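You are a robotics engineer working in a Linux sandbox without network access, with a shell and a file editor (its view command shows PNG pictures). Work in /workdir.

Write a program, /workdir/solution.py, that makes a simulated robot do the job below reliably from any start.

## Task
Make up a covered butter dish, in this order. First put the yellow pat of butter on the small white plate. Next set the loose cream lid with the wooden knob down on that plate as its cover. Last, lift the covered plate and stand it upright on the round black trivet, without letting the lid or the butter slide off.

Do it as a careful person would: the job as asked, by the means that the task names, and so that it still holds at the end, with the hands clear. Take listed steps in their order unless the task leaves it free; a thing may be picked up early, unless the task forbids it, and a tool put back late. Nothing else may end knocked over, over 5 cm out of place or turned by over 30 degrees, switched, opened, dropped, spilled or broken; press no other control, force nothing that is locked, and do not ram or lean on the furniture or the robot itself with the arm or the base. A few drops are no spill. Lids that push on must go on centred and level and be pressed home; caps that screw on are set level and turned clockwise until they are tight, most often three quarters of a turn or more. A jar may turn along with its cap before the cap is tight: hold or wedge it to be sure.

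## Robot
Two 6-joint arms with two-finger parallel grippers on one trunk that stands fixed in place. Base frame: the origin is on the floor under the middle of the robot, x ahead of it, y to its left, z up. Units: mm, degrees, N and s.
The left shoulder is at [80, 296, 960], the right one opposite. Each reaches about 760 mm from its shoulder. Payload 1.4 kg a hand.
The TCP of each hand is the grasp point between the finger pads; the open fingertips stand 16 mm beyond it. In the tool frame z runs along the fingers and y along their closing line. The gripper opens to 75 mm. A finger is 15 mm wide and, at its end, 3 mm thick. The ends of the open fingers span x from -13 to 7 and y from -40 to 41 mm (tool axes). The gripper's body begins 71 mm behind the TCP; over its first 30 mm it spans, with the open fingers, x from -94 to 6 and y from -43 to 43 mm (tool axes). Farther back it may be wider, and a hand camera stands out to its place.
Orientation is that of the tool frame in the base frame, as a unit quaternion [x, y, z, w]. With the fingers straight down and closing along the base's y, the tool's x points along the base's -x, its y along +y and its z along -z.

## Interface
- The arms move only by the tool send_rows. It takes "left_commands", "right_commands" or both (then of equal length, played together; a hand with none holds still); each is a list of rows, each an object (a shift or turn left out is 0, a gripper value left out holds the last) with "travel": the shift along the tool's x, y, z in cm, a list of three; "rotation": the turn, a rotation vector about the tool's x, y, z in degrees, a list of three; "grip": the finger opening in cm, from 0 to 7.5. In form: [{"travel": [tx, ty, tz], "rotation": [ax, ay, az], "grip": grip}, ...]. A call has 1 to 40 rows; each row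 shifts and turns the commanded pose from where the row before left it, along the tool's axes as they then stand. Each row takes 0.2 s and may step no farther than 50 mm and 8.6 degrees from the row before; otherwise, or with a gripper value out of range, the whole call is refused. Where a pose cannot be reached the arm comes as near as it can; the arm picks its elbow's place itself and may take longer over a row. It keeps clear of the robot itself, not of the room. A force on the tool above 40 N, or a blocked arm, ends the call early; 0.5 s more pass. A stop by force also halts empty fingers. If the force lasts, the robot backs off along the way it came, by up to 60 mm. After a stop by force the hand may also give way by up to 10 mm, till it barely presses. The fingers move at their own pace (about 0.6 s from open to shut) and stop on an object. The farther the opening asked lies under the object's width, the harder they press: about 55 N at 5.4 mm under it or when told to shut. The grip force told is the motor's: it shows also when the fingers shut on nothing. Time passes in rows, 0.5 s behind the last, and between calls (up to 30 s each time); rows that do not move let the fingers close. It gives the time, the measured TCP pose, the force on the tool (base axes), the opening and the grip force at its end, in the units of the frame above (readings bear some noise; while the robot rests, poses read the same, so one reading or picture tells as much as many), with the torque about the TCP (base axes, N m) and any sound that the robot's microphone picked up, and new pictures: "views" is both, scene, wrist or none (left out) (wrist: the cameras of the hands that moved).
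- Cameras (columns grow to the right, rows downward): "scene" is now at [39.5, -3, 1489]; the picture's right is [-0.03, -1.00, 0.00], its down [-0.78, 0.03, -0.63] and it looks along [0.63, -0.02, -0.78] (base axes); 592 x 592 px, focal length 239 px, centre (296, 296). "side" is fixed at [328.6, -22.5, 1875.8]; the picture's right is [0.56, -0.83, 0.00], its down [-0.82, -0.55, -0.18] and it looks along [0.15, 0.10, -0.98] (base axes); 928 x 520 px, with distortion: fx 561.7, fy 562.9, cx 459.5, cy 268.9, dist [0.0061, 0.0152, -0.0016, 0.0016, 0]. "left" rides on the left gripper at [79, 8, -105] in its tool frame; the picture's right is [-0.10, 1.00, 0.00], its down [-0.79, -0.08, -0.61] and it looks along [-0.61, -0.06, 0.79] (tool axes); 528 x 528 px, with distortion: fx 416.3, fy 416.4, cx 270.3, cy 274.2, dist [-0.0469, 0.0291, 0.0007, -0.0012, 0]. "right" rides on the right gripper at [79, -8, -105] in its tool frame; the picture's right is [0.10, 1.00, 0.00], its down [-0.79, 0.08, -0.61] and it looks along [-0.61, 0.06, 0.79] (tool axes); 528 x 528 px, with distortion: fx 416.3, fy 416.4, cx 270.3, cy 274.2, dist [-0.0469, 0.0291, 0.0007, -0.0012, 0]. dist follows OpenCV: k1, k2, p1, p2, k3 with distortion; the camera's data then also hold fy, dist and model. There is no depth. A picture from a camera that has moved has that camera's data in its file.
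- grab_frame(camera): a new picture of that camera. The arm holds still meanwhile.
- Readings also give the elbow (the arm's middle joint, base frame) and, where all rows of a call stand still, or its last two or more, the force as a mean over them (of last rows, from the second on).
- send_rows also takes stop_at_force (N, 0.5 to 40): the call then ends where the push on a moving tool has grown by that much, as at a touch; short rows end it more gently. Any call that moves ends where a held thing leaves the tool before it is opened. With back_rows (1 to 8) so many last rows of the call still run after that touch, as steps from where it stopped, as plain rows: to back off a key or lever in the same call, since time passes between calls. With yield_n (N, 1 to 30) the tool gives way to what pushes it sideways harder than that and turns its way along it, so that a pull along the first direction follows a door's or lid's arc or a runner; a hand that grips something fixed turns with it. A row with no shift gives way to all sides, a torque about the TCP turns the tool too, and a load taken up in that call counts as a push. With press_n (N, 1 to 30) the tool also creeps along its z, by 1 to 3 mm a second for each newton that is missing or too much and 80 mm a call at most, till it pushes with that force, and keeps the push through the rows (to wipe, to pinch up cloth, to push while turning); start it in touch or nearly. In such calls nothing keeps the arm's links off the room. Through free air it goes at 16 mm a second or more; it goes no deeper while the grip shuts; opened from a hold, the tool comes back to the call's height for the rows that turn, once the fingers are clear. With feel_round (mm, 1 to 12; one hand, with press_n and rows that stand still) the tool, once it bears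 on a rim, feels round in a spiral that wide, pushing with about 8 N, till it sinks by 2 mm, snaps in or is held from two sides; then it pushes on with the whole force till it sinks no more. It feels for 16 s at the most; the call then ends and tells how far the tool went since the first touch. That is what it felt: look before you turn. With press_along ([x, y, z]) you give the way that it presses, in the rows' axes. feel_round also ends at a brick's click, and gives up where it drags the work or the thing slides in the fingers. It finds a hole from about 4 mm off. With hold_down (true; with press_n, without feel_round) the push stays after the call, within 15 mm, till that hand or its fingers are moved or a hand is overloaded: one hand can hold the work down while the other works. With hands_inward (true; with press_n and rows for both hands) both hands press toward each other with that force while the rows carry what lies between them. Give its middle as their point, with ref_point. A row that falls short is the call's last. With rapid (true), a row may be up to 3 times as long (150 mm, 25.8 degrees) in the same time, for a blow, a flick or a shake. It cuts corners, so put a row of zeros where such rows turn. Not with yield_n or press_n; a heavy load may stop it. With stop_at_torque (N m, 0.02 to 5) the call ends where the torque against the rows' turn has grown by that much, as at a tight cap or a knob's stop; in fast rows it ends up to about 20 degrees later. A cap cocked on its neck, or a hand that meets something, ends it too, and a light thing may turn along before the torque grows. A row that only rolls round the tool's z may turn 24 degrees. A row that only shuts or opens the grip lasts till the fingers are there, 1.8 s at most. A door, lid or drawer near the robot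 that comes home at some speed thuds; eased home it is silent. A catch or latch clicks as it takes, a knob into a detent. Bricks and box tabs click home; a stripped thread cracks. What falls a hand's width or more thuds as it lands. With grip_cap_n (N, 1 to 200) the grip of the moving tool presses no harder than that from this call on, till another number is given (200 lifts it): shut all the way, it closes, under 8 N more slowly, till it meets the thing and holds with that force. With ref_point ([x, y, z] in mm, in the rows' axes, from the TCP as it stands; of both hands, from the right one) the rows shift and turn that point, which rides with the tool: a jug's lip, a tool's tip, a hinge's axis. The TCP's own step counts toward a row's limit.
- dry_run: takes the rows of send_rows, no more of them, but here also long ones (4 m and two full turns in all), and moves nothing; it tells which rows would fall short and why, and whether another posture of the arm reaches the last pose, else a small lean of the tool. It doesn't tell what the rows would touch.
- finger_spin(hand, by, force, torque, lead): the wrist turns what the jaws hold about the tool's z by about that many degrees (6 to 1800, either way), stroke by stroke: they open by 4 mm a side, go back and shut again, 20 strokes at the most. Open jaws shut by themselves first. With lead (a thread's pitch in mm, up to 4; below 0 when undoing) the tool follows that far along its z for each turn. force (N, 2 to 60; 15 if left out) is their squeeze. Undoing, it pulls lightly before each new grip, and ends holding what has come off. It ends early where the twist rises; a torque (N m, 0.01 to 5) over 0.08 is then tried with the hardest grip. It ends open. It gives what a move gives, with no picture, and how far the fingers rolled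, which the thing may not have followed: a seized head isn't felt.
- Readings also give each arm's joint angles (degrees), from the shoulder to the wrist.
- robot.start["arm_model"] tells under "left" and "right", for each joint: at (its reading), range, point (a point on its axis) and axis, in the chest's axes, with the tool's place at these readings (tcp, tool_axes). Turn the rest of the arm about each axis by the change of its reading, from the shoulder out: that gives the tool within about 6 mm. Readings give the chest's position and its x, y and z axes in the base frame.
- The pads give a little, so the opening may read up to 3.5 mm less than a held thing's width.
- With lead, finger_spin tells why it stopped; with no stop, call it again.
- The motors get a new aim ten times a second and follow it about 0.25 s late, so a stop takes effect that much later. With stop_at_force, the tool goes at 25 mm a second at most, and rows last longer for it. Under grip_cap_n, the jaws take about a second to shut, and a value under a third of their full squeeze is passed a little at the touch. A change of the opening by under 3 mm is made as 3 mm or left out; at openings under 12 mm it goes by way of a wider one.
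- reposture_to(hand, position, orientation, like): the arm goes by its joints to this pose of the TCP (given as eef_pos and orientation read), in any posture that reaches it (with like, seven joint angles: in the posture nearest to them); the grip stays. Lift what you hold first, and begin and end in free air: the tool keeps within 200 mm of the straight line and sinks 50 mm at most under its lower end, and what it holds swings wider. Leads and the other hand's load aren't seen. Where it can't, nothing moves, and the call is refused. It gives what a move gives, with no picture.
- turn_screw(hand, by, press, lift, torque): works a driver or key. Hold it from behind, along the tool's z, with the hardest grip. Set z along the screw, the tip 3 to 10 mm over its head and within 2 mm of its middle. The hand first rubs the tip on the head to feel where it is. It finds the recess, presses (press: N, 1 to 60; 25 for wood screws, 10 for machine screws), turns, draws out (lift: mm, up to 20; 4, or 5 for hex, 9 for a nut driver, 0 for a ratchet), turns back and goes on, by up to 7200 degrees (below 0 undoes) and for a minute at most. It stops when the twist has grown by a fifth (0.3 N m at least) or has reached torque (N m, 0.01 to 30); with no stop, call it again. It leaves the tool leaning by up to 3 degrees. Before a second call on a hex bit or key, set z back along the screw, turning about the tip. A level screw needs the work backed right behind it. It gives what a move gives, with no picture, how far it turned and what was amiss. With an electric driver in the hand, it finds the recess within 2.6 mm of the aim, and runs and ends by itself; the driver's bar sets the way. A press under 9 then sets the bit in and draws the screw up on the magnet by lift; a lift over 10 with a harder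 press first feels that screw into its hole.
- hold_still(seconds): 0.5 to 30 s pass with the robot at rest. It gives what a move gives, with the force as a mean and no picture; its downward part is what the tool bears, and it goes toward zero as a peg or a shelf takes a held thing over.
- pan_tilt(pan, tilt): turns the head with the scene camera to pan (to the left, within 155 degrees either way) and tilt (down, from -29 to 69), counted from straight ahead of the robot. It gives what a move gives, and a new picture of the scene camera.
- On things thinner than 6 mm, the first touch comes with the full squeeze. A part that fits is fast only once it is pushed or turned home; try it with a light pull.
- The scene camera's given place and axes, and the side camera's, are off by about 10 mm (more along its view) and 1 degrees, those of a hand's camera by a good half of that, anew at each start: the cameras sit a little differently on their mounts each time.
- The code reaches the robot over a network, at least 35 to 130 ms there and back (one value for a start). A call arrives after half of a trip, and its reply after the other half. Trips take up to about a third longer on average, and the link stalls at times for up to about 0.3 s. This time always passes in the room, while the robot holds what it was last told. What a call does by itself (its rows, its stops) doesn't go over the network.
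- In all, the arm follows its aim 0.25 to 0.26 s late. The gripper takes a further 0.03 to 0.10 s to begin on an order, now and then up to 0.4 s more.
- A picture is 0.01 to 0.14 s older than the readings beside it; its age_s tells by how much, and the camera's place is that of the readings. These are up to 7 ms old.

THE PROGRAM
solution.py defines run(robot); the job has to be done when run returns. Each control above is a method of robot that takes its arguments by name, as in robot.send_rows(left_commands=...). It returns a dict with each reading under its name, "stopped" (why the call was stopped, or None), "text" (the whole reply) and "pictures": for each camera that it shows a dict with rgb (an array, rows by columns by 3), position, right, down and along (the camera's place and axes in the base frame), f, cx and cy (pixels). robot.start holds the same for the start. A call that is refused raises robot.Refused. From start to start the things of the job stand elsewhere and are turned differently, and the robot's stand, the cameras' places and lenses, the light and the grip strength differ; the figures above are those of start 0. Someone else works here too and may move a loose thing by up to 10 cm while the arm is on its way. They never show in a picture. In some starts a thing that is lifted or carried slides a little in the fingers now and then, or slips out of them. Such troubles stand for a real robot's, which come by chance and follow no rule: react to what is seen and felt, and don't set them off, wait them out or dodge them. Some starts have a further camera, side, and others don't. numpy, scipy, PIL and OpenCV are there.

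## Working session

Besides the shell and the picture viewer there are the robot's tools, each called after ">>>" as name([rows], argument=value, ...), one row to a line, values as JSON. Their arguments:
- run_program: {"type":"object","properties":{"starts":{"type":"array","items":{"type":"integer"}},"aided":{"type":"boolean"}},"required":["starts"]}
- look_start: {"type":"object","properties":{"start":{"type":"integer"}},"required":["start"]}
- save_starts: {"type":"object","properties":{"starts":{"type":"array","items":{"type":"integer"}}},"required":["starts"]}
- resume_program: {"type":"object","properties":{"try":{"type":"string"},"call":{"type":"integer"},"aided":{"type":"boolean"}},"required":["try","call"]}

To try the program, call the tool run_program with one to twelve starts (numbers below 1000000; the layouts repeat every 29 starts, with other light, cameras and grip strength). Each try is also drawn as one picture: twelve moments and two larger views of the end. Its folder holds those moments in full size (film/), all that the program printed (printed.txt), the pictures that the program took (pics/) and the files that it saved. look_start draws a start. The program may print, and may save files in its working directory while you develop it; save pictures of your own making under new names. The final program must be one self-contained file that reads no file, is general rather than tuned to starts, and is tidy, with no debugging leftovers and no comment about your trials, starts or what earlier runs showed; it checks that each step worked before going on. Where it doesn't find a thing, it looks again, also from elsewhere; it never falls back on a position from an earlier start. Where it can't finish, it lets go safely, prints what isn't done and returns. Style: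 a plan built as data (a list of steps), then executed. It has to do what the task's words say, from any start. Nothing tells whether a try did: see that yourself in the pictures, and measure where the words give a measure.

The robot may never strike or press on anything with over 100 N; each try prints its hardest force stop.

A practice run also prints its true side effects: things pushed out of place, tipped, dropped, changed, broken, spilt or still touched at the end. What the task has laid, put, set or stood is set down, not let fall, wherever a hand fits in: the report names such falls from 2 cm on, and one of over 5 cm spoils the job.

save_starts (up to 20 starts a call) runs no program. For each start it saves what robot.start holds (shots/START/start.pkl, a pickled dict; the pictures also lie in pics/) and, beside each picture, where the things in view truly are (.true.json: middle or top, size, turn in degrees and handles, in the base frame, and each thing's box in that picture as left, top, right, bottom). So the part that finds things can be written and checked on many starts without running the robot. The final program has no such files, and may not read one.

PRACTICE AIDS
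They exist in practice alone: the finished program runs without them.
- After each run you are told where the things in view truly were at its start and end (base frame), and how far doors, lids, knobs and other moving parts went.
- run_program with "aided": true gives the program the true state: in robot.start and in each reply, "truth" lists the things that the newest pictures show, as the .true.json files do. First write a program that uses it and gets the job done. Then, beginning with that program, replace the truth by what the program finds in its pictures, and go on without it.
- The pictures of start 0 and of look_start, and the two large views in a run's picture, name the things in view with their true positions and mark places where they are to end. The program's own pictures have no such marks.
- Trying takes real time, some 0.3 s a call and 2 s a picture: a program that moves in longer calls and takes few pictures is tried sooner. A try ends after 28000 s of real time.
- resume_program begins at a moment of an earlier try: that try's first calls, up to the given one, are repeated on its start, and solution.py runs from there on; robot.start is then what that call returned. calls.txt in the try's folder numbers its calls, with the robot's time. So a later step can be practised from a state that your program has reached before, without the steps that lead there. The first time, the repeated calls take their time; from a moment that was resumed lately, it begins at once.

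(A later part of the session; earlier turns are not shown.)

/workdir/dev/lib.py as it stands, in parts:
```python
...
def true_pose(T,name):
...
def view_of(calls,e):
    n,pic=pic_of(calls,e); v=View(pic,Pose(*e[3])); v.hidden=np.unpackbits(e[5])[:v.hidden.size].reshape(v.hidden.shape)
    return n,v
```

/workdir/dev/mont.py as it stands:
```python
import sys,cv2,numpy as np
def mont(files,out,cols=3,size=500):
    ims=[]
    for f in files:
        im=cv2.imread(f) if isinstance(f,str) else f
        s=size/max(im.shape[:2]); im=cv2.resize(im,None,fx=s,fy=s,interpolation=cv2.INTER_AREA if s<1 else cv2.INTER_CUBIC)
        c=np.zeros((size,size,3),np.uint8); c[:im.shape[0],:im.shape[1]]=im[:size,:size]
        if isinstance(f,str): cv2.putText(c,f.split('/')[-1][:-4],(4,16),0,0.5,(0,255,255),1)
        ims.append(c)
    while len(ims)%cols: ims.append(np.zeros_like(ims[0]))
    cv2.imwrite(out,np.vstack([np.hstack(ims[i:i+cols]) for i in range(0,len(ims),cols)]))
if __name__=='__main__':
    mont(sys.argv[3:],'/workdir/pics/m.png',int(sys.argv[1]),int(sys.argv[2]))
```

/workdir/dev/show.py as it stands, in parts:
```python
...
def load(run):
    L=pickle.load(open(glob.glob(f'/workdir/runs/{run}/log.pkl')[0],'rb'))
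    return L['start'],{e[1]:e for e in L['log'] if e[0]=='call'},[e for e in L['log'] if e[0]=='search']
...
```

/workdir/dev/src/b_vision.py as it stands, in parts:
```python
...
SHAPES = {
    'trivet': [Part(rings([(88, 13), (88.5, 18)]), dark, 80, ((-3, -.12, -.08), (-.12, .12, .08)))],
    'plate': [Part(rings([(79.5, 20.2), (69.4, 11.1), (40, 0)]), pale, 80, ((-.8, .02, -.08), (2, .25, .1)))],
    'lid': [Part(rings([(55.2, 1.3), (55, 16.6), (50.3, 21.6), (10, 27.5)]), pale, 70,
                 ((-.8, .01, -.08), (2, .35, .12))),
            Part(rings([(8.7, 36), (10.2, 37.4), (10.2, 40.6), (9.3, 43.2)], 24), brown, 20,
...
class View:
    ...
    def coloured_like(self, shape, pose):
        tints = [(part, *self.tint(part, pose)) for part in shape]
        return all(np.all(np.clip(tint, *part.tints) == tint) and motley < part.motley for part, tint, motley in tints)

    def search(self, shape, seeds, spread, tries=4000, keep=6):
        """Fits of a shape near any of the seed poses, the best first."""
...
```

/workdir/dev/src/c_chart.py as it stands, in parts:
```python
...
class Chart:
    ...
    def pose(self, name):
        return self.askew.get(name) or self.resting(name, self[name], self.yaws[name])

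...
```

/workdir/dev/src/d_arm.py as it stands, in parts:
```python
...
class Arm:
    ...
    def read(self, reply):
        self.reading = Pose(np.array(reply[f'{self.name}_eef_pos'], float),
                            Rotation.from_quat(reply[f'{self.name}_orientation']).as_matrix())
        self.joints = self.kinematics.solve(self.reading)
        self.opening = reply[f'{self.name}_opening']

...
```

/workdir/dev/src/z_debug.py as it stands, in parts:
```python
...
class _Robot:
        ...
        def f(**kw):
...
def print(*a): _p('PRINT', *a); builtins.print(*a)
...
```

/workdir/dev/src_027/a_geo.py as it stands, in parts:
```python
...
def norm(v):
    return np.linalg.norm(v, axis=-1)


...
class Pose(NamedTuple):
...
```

View /workdir/pics/m.png

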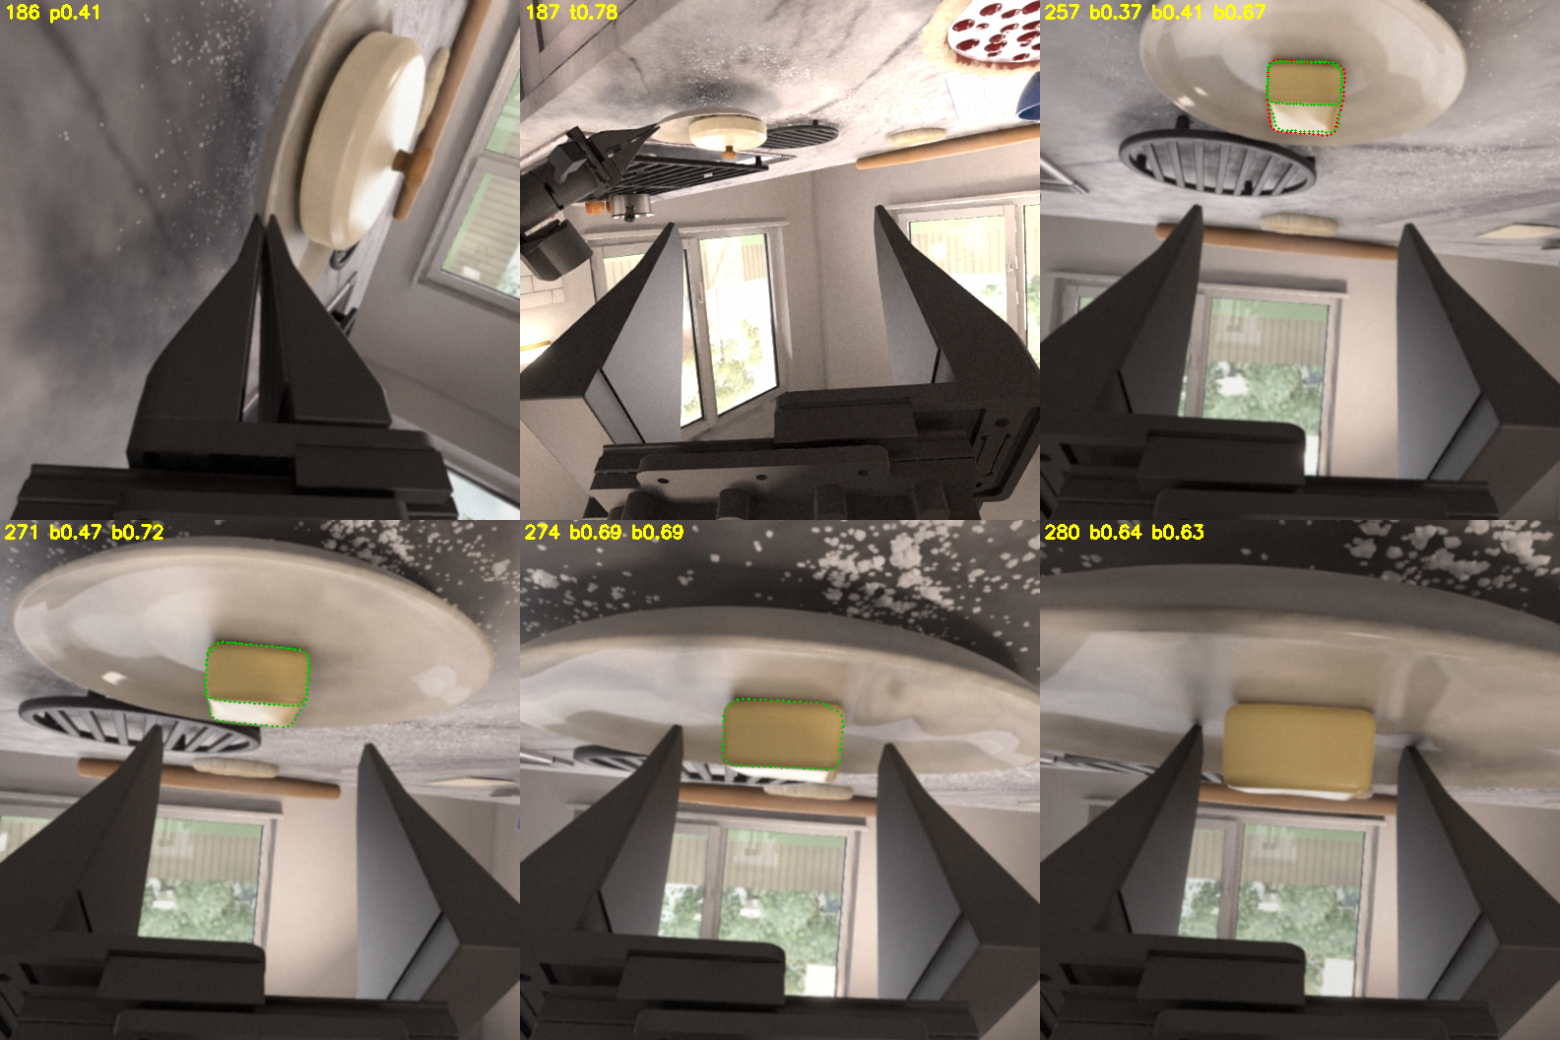

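```bash
cd /workdir/dev; cat > by.py <<'EOF'
from lib import *
from show import load
part=int(sys.argv[1]); out=[]
B=SHAPES['butter'][0]
for d in sorted(glob.glob('/workdir/runs/02*/log.pkl'))[part::2]:
    run=d.split('/')[-2]
    if run in('027_start110','022_start1'): continue
    st,calls,searches=load(run); k=0
    for e in searches:
        if e[2]!='butter' or np.sqrt(e[7][3,3])>6 or len(e[6])==1: continue
        k+=1
        if k>14 and run!='028_start110': break
        n,v=view_of(calls,e); T={x['name']:x for x in calls[n][4].get('truth') or []}; t=true_pose(T,'butter')
        row=dict(run=run,n=n,head=calls[n][2]=='pan_tilt',wide=len(e[6])>6,true=None if t is None else t.p,seed=np.array(e[6][0][0]),res=[])
        for g in (0,.15,.3):
            shape=[B._replace(contrast=lambda s: np.maximum(s[...,1],g*s[...,0]) if g else s[...,1])]
            quick=np.trace(e[7][:3,:3])<225
            fits=v.search(shape,[Pose(*x) for x in e[6]],e[7],*((4000,6) if quick else (30000,20)))
            ok=[f for f in fits if quick and f.width>80 or v.coloured_like(shape,f.pose)]
            row['res'].append((ok[0].score,ok[0].pose.p) if ok else (0,None))
        out.append(row)
pickle.dump(out,open(f'by{part}.pkl','wb'))
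EOF
time (python by.py 0 & python by.py 1; wait); cat > by2.py <<'EOF'
from lib import *
D=pickle.load(open('by0.pkl','rb'))+pickle.load(open('by1.pkl','rb'))
for head in (False,True):
    S=[d for d in D if d['head']==head and d['res'][0][0]>0.36]
    print('head' if head else 'hand',len(S))
    for i in range(3):
        print('  ',i,np.percentile([d['res'][i][0] for d in S],[0,2,5,10,50]), 'shift',np.percentile([norm(d['res'][i][1]-d['res'][0][1]) for d in S if d['res'][i][0]],[50,90,99,100]),'inn',np.percentile([norm(d['res'][i][1]-d['seed']) for d in S if d['res'][i][0] and (head or not d['wide'])],[50,90,99]))
for d in D:
    s=[r[0] for r in d['res']]
    if min(s)<0.52 and max(s)>0.44: print(d['run'],d['n'],'H' if d['head'] else '-','W' if d['wide'] else '-',np.array(s),*['' if d['true'] is None or r[1] is None else (r[1]-d['true']).round() for r in d['res']])
EOF
python by2.py
```

```text
hand 208
   0 [0.37 0.43 0.46 0.51 0.67] shift [0. 0. 0. 0.] inn [ 2.65  6.21 13.11]
   1 [0.4  0.45 0.49 0.54 0.68] shift [0.03 0.45 4.36 6.78] inn [ 2.54  6.23 13.11]
   2 [0.43 0.46 0.5  0.55 0.7 ] shift [0.17 1.19 4.3  7.16] inn [ 2.63  6.24 13.25]
head 80
   0 [0.38 0.46 0.56 0.63 0.76] shift [0. 0. 0. 0.] inn [232.36 537.64 631.22]
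   1 [0.22 0.38 0.56 0.63 0.75] shift [ 0.    0.05 10.79 13.95] inn [231.52 537.64 631.22]
   2 [0.   0.41 0.57 0.63 0.76] shift [ 0.    0.46 10.51 10.85] inn [232.4  537.65 631.69]
022_start45 21 - - [0.52 0.55 0.57] [15.  5.  1.] [18.  2.  1.] [18.  2.  1.]
022_start45 89 H W [0.48 0.48 0.48] [-180.   11.   -8.] [-180.   11.   -8.] [-180.   11.   -8.]
022_start7 80 - - [0.46 0.49 0.48] [-6. 10.  1.] [-6. 11.  1.] [-6. 11.  0.]
023_start18 65 - - [0.34 0.47 0.46] [  7. -15.  -2.] [ 10. -14.  -6.] [ 10. -14.  -6.]
023_start18 65 - W [0.36 0.53 0.56] [  7. -15.  -2.] [  9. -11.  -5.] [  9. -11.  -5.]
023_start7 46 - - [0.46 0.46 0.46] [-3.  4. -2.] [-3.  4. -2.] [-3.  4. -2.]
024_start13 38 - - [0.5  0.5  0.49] [ 1.  3. -4.] [ 1.  4. -4.] [ 1.  4. -5.]
024_start13 61 - - [0.45 0.45 0.45] [-3.  9. -6.] [-3.  9. -6.] [-3.  8. -6.]
024_start13 78 - - [0.52 0.52 0.52] [-4. 10. -2.] [-4. 10. -2.] [-4. 10. -2.]
026_start12 143 - - [0.57 0.58 0.49] [ 2.  1. -6.] [ 2.  1. -6.] [ 1.  0. -4.]
026_start12 150 - - [0.48 0.48 0.5 ] [  5.   4. -12.] [  5.   4. -12.] [  5.   4. -12.]
026_start12 161 - - [0.54 0.49 0.51] [  5.   2. -14.] [  5.   3. -11.] [  5.   1. -14.]
027_start103 22 - - [0.5  0.5  0.51]   
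027_start103 52 - - [0.52 0.57 0.59]   
028_start110 43 - - [0.44 0.46 0.5 ] [-1. -2. -0.] [-1. -2. -0.] [-1. -2. -0.]
028_start110 257 - - [0.37 0.48 0.5 ] [-6. -5.  1.] [-6. -5.  1.] [-6. -4.  1.]
028_start110 257 - W [0.41 0.56 0.58] [ 2. -2. -4.] [-1. -4. -1.] [-1. -4. -1.]
028_start110 268 - - [0.48 0.59 0.61] [-3. -6. -1.] [-4. -6. -0.] [-3. -6. -0.]
028_start110 271 - - [0.47 0.57 0.6 ] [-2. -8.  1.] [-2. -8.  1.] [-2. -8.  1.]
028_start110 335 - - [0.44 0.43 0.48] [-3. -7. -2.] [-3. -7. -2.] [-5. -6.  0.]
028_start110 338 - - [0.43 0.48 0.53] [-2. -8. -1.] [-3. -8.  0.] [-4. -8.  1.]
028_start110 341 - - [0.48 0.54 0.58] [-2. -7. -1.] [-3. -7. -0.] [-3. -7. -0.]
028_start110 345 - - [0.47 0.6  0.59] [-3. -5. -0.] [-2. -5. -0.] [-2. -5. -0.]
023_start1 50 - - [0.45 0.46 0.46] [  8.   2. -16.] [  8.   2. -16.] [  8.   2. -16.]
023_start4 34 - - [0.5 0.5 0.5] [2. 2. 2.] [2. 2. 2.] [2. 2. 2.]
024_start12 64 - - [0.52 0.53 0.54] [ 8. -4. -3.] [ 8. -4. -3.] [ 8. -4. -3.]
024_start12 68 - - [0.51 0.51 0.53] [ 8. -5. -2.] [ 8. -5. -2.] [ 8. -5. -2.]
024_start18 22 - - [0.31 0.71 0.71] [ 7. -7. -4.] [ 5. -2.  1.] [ 5. -2.  1.]
024_start18 52 - W [0.38 0.4  0.44] [  6. -11.  -5.] [11. -7. -6.] [10. -7. -5.]
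real	1m46.057s
user	3m16.204s
sys	0m1.638s
```

```bash
cd /workdir/dev; cat > fb.py <<'EOF'
import glob,re,sys
B=[];T=[]
for f in sorted(sum((glob.glob(f'/workdir/runs/{p}*/out.txt') for p in sys.argv[1:]),[])):
    L=open(f).read().splitlines(); run=f.split('/')[-2]
    pos=lambda l:[float(x) for x in re.findall(r'\[([^\]]*)\] tilt',l)[0].split()]
    cur={}
    for l in L:
        w=l.split()
        if len(w)>4 and w[1]=='fit' and w[3] in('25','150'):
            cur[w[2]]=pos(l)
            d=lambda a,b: ((cur[a][0]-cur[b][0])**2+(cur[a][1]-cur[b][1])**2)**.5
            if w[2]=='butter' and 'lid' in cur and 'plate' in cur and d('lid','plate')<25: B.append((float(w[4]),'COLOUR' not in l,run,w[0],round(d('butter','plate'))))
            if w[2]=='trivet' and l in L[-8:] and 'is on the trivet' in L[-1]: T.append((float(w[4]),'COLOUR' not in l,round(d('trivet','plate'))))
print(len(B),sorted(b for b in B if b[1])[-8:]); print(sorted(b for b in B if not b[1])[-5:]); print(sorted(T))
EOF
python fb.py 016 017 019 02
```

```text
153 [(0.23, True, '024_start13', '174', 84), (0.23, True, '027_start108', '139', 67), (0.31, True, '027_start107', '145', 42), (0.33, True, '017_start40', '137', 85), (0.33, True, '019_start26', '141', 60), (0.38, True, '027_start109', '140', 37), (0.39, True, '021_start13', '130', 181), (0.4, True, '021_start11', '424', 70)]
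[(0.52, False, '021_start7', '220', 322), (0.52, False, '027_start111', '85', 213), (0.53, False, '021_start7', '215', 322), (0.53, False, '021_start7', '233', 323), (0.54, False, '022_start31', '91', 203)]
[(0.74, True, 4), (0.79, True, 7), (0.8, True, 4), (0.81, True, 4), (0.81, True, 15), (0.82, True, 1), (0.82, True, 3), (0.82, True, 4), (0.83, True, 3), (0.83, True, 3), (0.83, True, 3), (0.83, True, 4), (0.83, True, 12), (0.84, True, 1), (0.85, True, 2), (0.85, True, 4), (0.85, True, 5), (0.86, True, 1), (0.86, True, 2), (0.86, True, 3), (0.86, True, 3), (0.86, True, 3), (0.86, True, 4), (0.86, True, 4), (0.86, True, 6), (0.86, True, 10), (0.86, True, 21), (0.87, True, 1), (0.87, True, 1), (0.87, True, 1), (0.87, True, 5), (0.88, True, 2), (0.88, True, 3), (0.88, True, 4), (0.89, True, 1), (0.89, True, 2), (0.89, True, 3), (0.89, True, 5), (0.9, True, 2), (0.9, True, 2), (0.9, True, 3), (0.9, True, 3), (0.9, True, 4), (0.9, True, 5), (0.9, True, 7), (0.9, True, 7), (0.91, True, 1), (0.91, True, 4), (0.91, True, 4), (0.91, True, 4), (0.91, True, 5), (0.91, True, 5), (0.91, True, 5), (0.91, True, 6), (0.91, True, 8), (0.92, True, 0), (0.92, True, 1), (0.92, True, 2), (0.92, True, 4), (0.92, True, 4)]
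```

```bash
cd /workdir/dev; wc -l src/*; cat src/b_vision.py
```

```text
  165 src/a_geo.py
  284 src/b_vision.py
  123 src/c_chart.py
  200 src/d_arm.py
   68 src/e_plan.py
  531 src/f_job.py
  113 src/z_debug.py
 1484 total
# ---------------------------------------------------------------- outlines in pictures

def rings(profile, count=72):
    """Points on a turned shape, from pairs of radius and height."""
    a = np.linspace(0, 2 * np.pi, count, endpoint=False)
    return np.concatenate([np.c_[r * np.cos(a), r * np.sin(a), np.full(count, z)] for r, z in profile])


def rounded_block(size, radius):
    corner = np.array(size) / 2 - radius + radius * unit(np.array(list(product((0, .5, 1), repeat=3))[1:]))
    return np.concatenate([corner * signs for signs in product((1, -1), repeat=3)]) + UP * size[2] / 2


# How well a step in (brightness, yellowness, redness) from outside to inside fits an edge.
def pale(step):
    return np.maximum(step[..., 0], -0.5 * step[..., 0]) + 3 * step[..., 1]


def yellow(step):
    return step[..., 1]


def brown(step):
    return step[..., 1] + step[..., 2]


def dark(step):
    return -step[..., 0]


class Part(NamedTuple):
    """A convex part of a thing, in a frame at the middle of the thing's base."""
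    cloud: np.ndarray
    contrast: Callable
    samples: int
    tints: tuple        # the least and the most that its colour differs from the colour around it
    motley: float = 1   # how uneven the yellowness around it may be


SHAPES = {
    'trivet': [Part(rings([(88, 13), (88.5, 18)]), dark, 80, ((-3, -.12, -.08), (-.12, .12, .08)))],
    'plate': [Part(rings([(79.5, 20.2), (69.4, 11.1), (40, 0)]), pale, 80, ((-.8, .02, -.08), (2, .25, .1)))],
    'lid': [Part(rings([(55.2, 1.3), (55, 16.6), (50.3, 21.6), (10, 27.5)]), pale, 70,
                 ((-.8, .01, -.08), (2, .35, .12))),
            Part(rings([(8.7, 36), (10.2, 37.4), (10.2, 40.6), (9.3, 43.2)], 24), brown, 20,
                 ((-1.5, .05, .04), (.2, .8, .4)))],
    'butter': [Part(rounded_block((45, 39.5, 22.9), 5), yellow, 60, ((-.9, .22, -.06), (.8, .8, .16)), .12)],
}
# The corners of a shut finger's outline in the tool frame.
FINGER = np.array([[7.1, 20.7, -45.6], [6.9, 7.3, -13.2], [6.9, 2, 16], [3, 0, 16],
                   [-9.5, 0, 10.3], [-45.1, 0, -43]])


def cloud(shape):
    return np.concatenate([part.cloud for part in shape])


# Each thing's radius and height.
EXTENTS = {name: (norm(cloud(shape)[:, :2]).max(), cloud(shape)[:, 2].max()) for name, shape in SHAPES.items()}


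def given_pose(picture):
    axes = np.c_[picture['right'], picture['down'], picture['along']]
    return Pose(np.array(picture['position'], float), Rotation.from_matrix(axes).as_matrix())


class Fit(NamedTuple):
    pose: Pose
    score: float        # the share of the outline that lies on edges
    merit: float        # the score, lessened for an unlikely pose
    covariance: np.ndarray
    width: float        # in pixels


class View:
    """A picture, the pose of its camera and the parts of it that are known to be hidden."""

    def __init__(self, picture, pose):
        self.pose = pose
        self.focal = np.array([picture['f'], picture.get('fy', picture['f'])])
        self.centre = np.array([picture['cx'], picture['cy']])
        self.distortion = picture.get('dist', np.zeros(5))
        rgb = cv2.GaussianBlur(np.asarray(picture['rgb'], np.float32), (0, 0), 0.7)
        r, g, b = np.log(rgb + 20).transpose(2, 0, 1)
        self.colours = np.dstack([(r + g + b) / 3, (r + g) / 2 - b, r - g])
        self.size, self.glare = np.array(r.shape[::-1]), rgb.min(2) > 243
        self.hidden, self.sought = np.zeros(r.shape, np.uint8), set()

    def lens(self, points):
        """The pixels of points that are given in the camera's frame."""
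        x, y = np.moveaxis(np.clip(points[..., :2] / np.maximum(points[..., 2:], 1), -3, 3), -1, 0)
        k1, k2, p1, p2, k3 = self.distortion
        r = x * x + y * y
        gain = 1 + r * (k1 + r * (k2 + r * k3))
        return np.stack([x * gain + 2 * p1 * x * y + p2 * (r + 2 * x * x),
                         y * gain + p1 * (r + 2 * y * y) + 2 * p2 * x * y], -1) * self.focal + self.centre

    def project(self, points):
        return self.lens((points - self.pose.p) @ self.pose.R)

    def width(self, shape, pose):
        return np.ptp(self.project(pose.apply(shape[0].cloud)), axis=0).max()

    def hide(self, points, margin=3):
        hull = cv2.convexHull(self.project(points).round().astype(np.int32))
        cv2.fillPoly(self.hidden, [hull], 1)
        cv2.polylines(self.hidden, [hull], True, 1, 2 * margin)

    def under(self, mask, pixels):
        column, row = np.moveaxis(np.clip(pixels, 0, self.size - 1).astype(int), -1, 0)
        return mask[row, column] > 0

    def shows(self, pixels):
        return np.all((pixels > 3) & (pixels < self.size - 4), -1) & ~self.under(self.hidden, pixels)

    def sample(self, pixels, colours=None):
        grid = pixels.reshape(len(pixels), -1, 2).astype(np.float32)
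        values = cv2.remap(self.colours if colours is None else colours, grid[..., 0], grid[..., 1],
                           cv2.INTER_LINEAR, borderMode=cv2.BORDER_REPLICATE)
        return values.reshape(*pixels.shape[:-1], 3)

    def edges(self, pixels, normals, reach, contrast):
        """The best edge within reach along each normal, and a weight from 0 to 1 for it."""
        steps, sideways = np.arange(-reach - 2., reach + 3), np.arange(-2., 3)
        strips = (pixels[:, None, None] + steps[:, None, None] * normals[:, None, None]
                  + sideways[:, None] * (normals[:, ::-1] * [-1, 1])[:, None, None])
        profile = self.sample(strips).mean(2)
        strength = contrast(profile[:, :-2] - profile[:, 2:])
        before, here, after, steps = strength[:, :-2], strength[:, 1:-1], strength[:, 2:], steps[2:-2]
        peaks = np.where((here >= before) & (here > after) & (here > 0), here, 0)
        best = np.arange(len(pixels)), np.argmax(peaks * np.exp(-0.5 * (steps / (0.8 * reach + 1)) ** 2), 1)
        between = 0.5 * (before - after) / np.minimum(before - 2 * here + after, -1e-6)
        offsets = steps[best[1]] + np.clip(between[best], -.5, .5)
        return pixels + offsets[:, None] * normals, peaks[best] / (peaks[best] + 0.03)

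    def outline(self, part, pose, count):
        """Points of a part that lie on its outline, and the outward normals there."""
        pixels = self.project(pose.apply(part.cloud)).astype(np.float32)
        hull = cv2.convexHull(pixels, returnPoints=False, clockwise=False).ravel()
        hull = np.r_[hull, hull[0]]
        sides = np.diff(pixels[hull], axis=0)
        ends = np.r_[0, np.cumsum(norm(sides) + 1e-6)]
        place = np.interp((np.arange(count) + .5) * ends[-1] / count, ends, np.arange(len(ends)))
        side, share = place.astype(int), place[:, None] % 1
        points = part.cloud[hull[side]] * (1 - share) + part.cloud[hull[side + 1]] * share
        return points, unit(sides[side, ::-1] * [1, -1])

    def outlines(self, shape, pose, share=1.):
        """Each part with what the later parts leave uncovered of its outline."""
        covers = []
        for part in reversed(shape):
            points, normals = self.outline(part, pose, int(share * part.samples))
            pixels = self.project(pose.apply(points))
            free = np.ones(len(points), bool)
            for border, outward in covers:
                free &= np.max(np.sum((pixels[:, None] - border) * outward, 2), 1) > 1
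            covers.append((pixels, normals))
            if free.any():
                yield part, points[free], normals[free]

    def exposes(self, shape, pose):
        """Whether most of a thing's outline would be in sight at this pose."""
        return self.shows(self.project(pose.apply(self.outline(shape[0], pose, 40)[0]))).mean() > 0.55

    def refine(self, shape, pose, expected, spread, reaches):
        """Draw an outline onto the edges nearby; spread is the covariance about the expected pose."""
        prior = np.linalg.inv(spread)
        for reach in reaches:
            found = []
            for part, points, normals in self.outlines(shape, pose):
                pixels = self.project(pose.apply(points))
                found.append((points, normals, self.shows(pixels), self.under(self.glare, pixels - 2 * normals),
                              *self.edges(pixels, normals, reach, part.contrast)))
            points, normals, shown, glaring, edges, weights = map(np.concatenate, zip(*found))
            weights = weights * shown
            for _ in range(3):
                placed = pose.apply(points)
                pixels = self.project(placed + np.r_[np.zeros((1, 3)), 0.1 * np.eye(3)][:, None])
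                miss = np.sum((pixels[0] - edges) * normals, 1)
                slope = 10 * np.sum((pixels[1:] - pixels[0]) * normals, 2).T
                J = np.c_[slope, np.radians(np.cross(placed - pose.p, slope))]
                weighted = J.T * (weights / (1 + (miss / (0.3 * reach)) ** 2)) ** 2
                information = weighted @ J + prior
                pose = pose.nudged(-np.linalg.solve(information, weighted @ miss + prior @ pose.minus(expected)))
        # An edge that is lost in glare does not count against the fit.
        matches, offset = weights * np.exp(-0.5 * (miss / 0.9) ** 2), pose.minus(expected)
        score = matches.sum() / max(np.where(glaring, np.minimum(matches / 0.7, 1), shown).sum(), 0.4 * len(shown))
        merit = score - 0.006 * offset @ prior @ offset
        return Fit(pose, score, merit, np.linalg.inv(information), self.width(shape, pose))

    def tint(self, part, pose):
        """The colour inside a part's outline less that around it, and how uneven the latter is."""
        pixels = self.project(pose.apply(self.outline(part, pose, part.samples)[0]))
        middle = pixels.mean(0)
        inside, around = (np.concatenate([middle + scale * (pixels - middle) for scale in scales])
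                          for scales in ((.6, .75), (1.3, 1.5)))
        inside, around = inside[self.shows(inside)], around[self.shows(around)]
        if min(len(inside), len(around)) < 9:
            return np.mean(part.tints, 0), 0
        tinted = ~self.under(self.glare, inside)
        inside, around = self.sample(inside[tinted] if tinted.mean() > 0.3 else inside), self.sample(around)
        ground = np.median(around, 0)
        return np.median(inside, 0) - ground, np.percentile(np.abs(around - ground)[:, 1], 75)

    def coloured_like(self, shape, pose):
        tints = [(part, *self.tint(part, pose)) for part in shape]
        return all(np.all(np.clip(tint, *part.tints) == tint) and motley < part.motley for part, tint, motley in tints)

    def search(self, shape, seeds, spread, tries=4000, keep=6):
        """Fits of a shape near any of the seed poses, the best first."""
        gap = float(np.clip(self.width(shape, seeds[len(seeds) // 2]) / 25, 1.5, 8))
        blurred = cv2.GaussianBlur(self.colours, (0, 0), gap / 3)
        steps = np.random.default_rng(0).normal(size=(max(tries // len(seeds), 150), 6))
        steps[0] = 0
        steps = steps @ np.linalg.cholesky(spread).T
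        turns = Rotation.from_rotvec(steps[:, 3:], degrees=True).as_matrix()
        hits = []
        for seed in seeds:
            scores = 0
            for part, points, normals in self.outlines(shape, seed, 0.5):
                pixels = self.project(points @ (turns @ seed.R).transpose(0, 2, 1) + seed.p + steps[:, None, :3])
                step = part.contrast(self.sample(pixels - gap * normals, blurred)
                                     - self.sample(pixels + gap * normals, blurred))
                shown = self.shows(pixels)
                scores += np.sum(shown * step / (np.abs(step) + 0.1), 1) / np.maximum(shown.sum(1), len(points) / 2)
            hits += [(scores[i], seed.nudged(steps[i]), seed) for i in np.argsort(-scores)[:keep // len(seeds) + 1]]
        hits.sort(key=lambda hit: -hit[0])
        reaches = [max(2, round(gap * share)) for share in (1.8, 1.2, .8, .5, .3, .2)]
        fits = [self.refine(shape, pose, seed, spread, reaches) for _, pose, seed in hits[:keep]]
        fits.append(self.refine(shape, seeds[0], seeds[0], spread, (3, 2, 2)))
        return sorted(fits, key=lambda fit: -fit.merit)


def seek(view, name, seeds, spread, quick=False):
    """Fits of a thing near the seed poses, however it is turned about its own axis."""
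    yaws, spin = (range(0, 180, 30), 12) if name == 'butter' else ([0], 0.1)
    seeds = [seed @ upright([0, 0, 0], yaw) for seed in seeds for yaw in yaws]
    spread = spread + np.diag([0, 0, 0, 0, 0, spin ** 2])
    return view.search(SHAPES[name], seeds, spread, *((4000, 6) if quick else (30000, 20)))


def seek_leaning(view, name, fit):
    """A clearly better fit with the thing leaning, as it may after a fall; None if there is none."""
    if fit.score > 0.72 or fit.width < 30:
        return None
    best = seek(view, name, [fit.pose], np.diag([13., 13, 10, 11, 11, 0]) ** 2)[0]
    better = best.score > fit.score + 0.13 and best.merit > np.clip(fit.score + 0.2, 0.52, 0.6)
    leaning = best.pose.tilt() > 7 and best.pose.p[2] > fit.pose.p[2] - 8
    return best if better and leaning and view.coloured_like(SHAPES[name], best.pose) else None


def fingers(opening, corners=FINGER):
    return [(corners + [0, opening / 2, 0]) * [1, sign, 1] for sign in (1, -1)]


def fit_mount(view, nominal, opening):
    """A hand camera's pose in the tool frame, from the outlines of the fingers, and the fit's score."""
    points, ahead = [], []
    for sign, corners in zip((1, -1), fingers(opening)):
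        for a, b, count in zip(corners, corners[1:], (8, 8, 1, 4, 10)):
            points.extend(np.linspace(a, b, count + 2)[1:-1])
            ahead.extend([sign * unit(b - a)] * count)
    points = np.array(points)

    def project(mount, shift=0):
        return view.lens((points + shift - mount.p) @ mount.R)

    normals = unit(project(nominal, np.array(ahead)) - project(nominal))[:, ::-1] * [-1, 1]
    shifts = np.array(list(product(range(-15, 16), range(-14, 15), range(-16, 17, 2)))) @ nominal.R.T
    pixels = project(nominal, -shifts[:, None])
    step = dark(view.sample(pixels - 3 * normals) - view.sample(pixels + 3 * normals))
    mount = Pose(nominal.p + shifts[np.clip(step, 0, 0.5).sum(1).argmax()], nominal.R)
    prior = np.diag(np.repeat([8., 0.9], 3) ** -2)
    for reach in (8, 6, 4, 3, 2, 2):
        edges, weights = view.edges(project(mount), normals, reach, dark)
        for _ in range(3):
            miss = np.sum((project(mount) - edges) * normals, 1)
            J = np.array([np.sum((project(mount.nudged(nudge)) - project(mount)) * normals, 1) * 20
                          for nudge in 0.05 * np.eye(6)]).T
            weighted = J.T * (2 * weights / (1 + (miss / (0.3 * reach)) ** 2)) ** 2
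            mount = mount.nudged(-np.linalg.solve(weighted @ J + prior, weighted @ miss + prior @ mount.minus(nominal)))
    return mount, np.mean(weights * np.exp(-0.5 * (miss / 0.7) ** 2))
```

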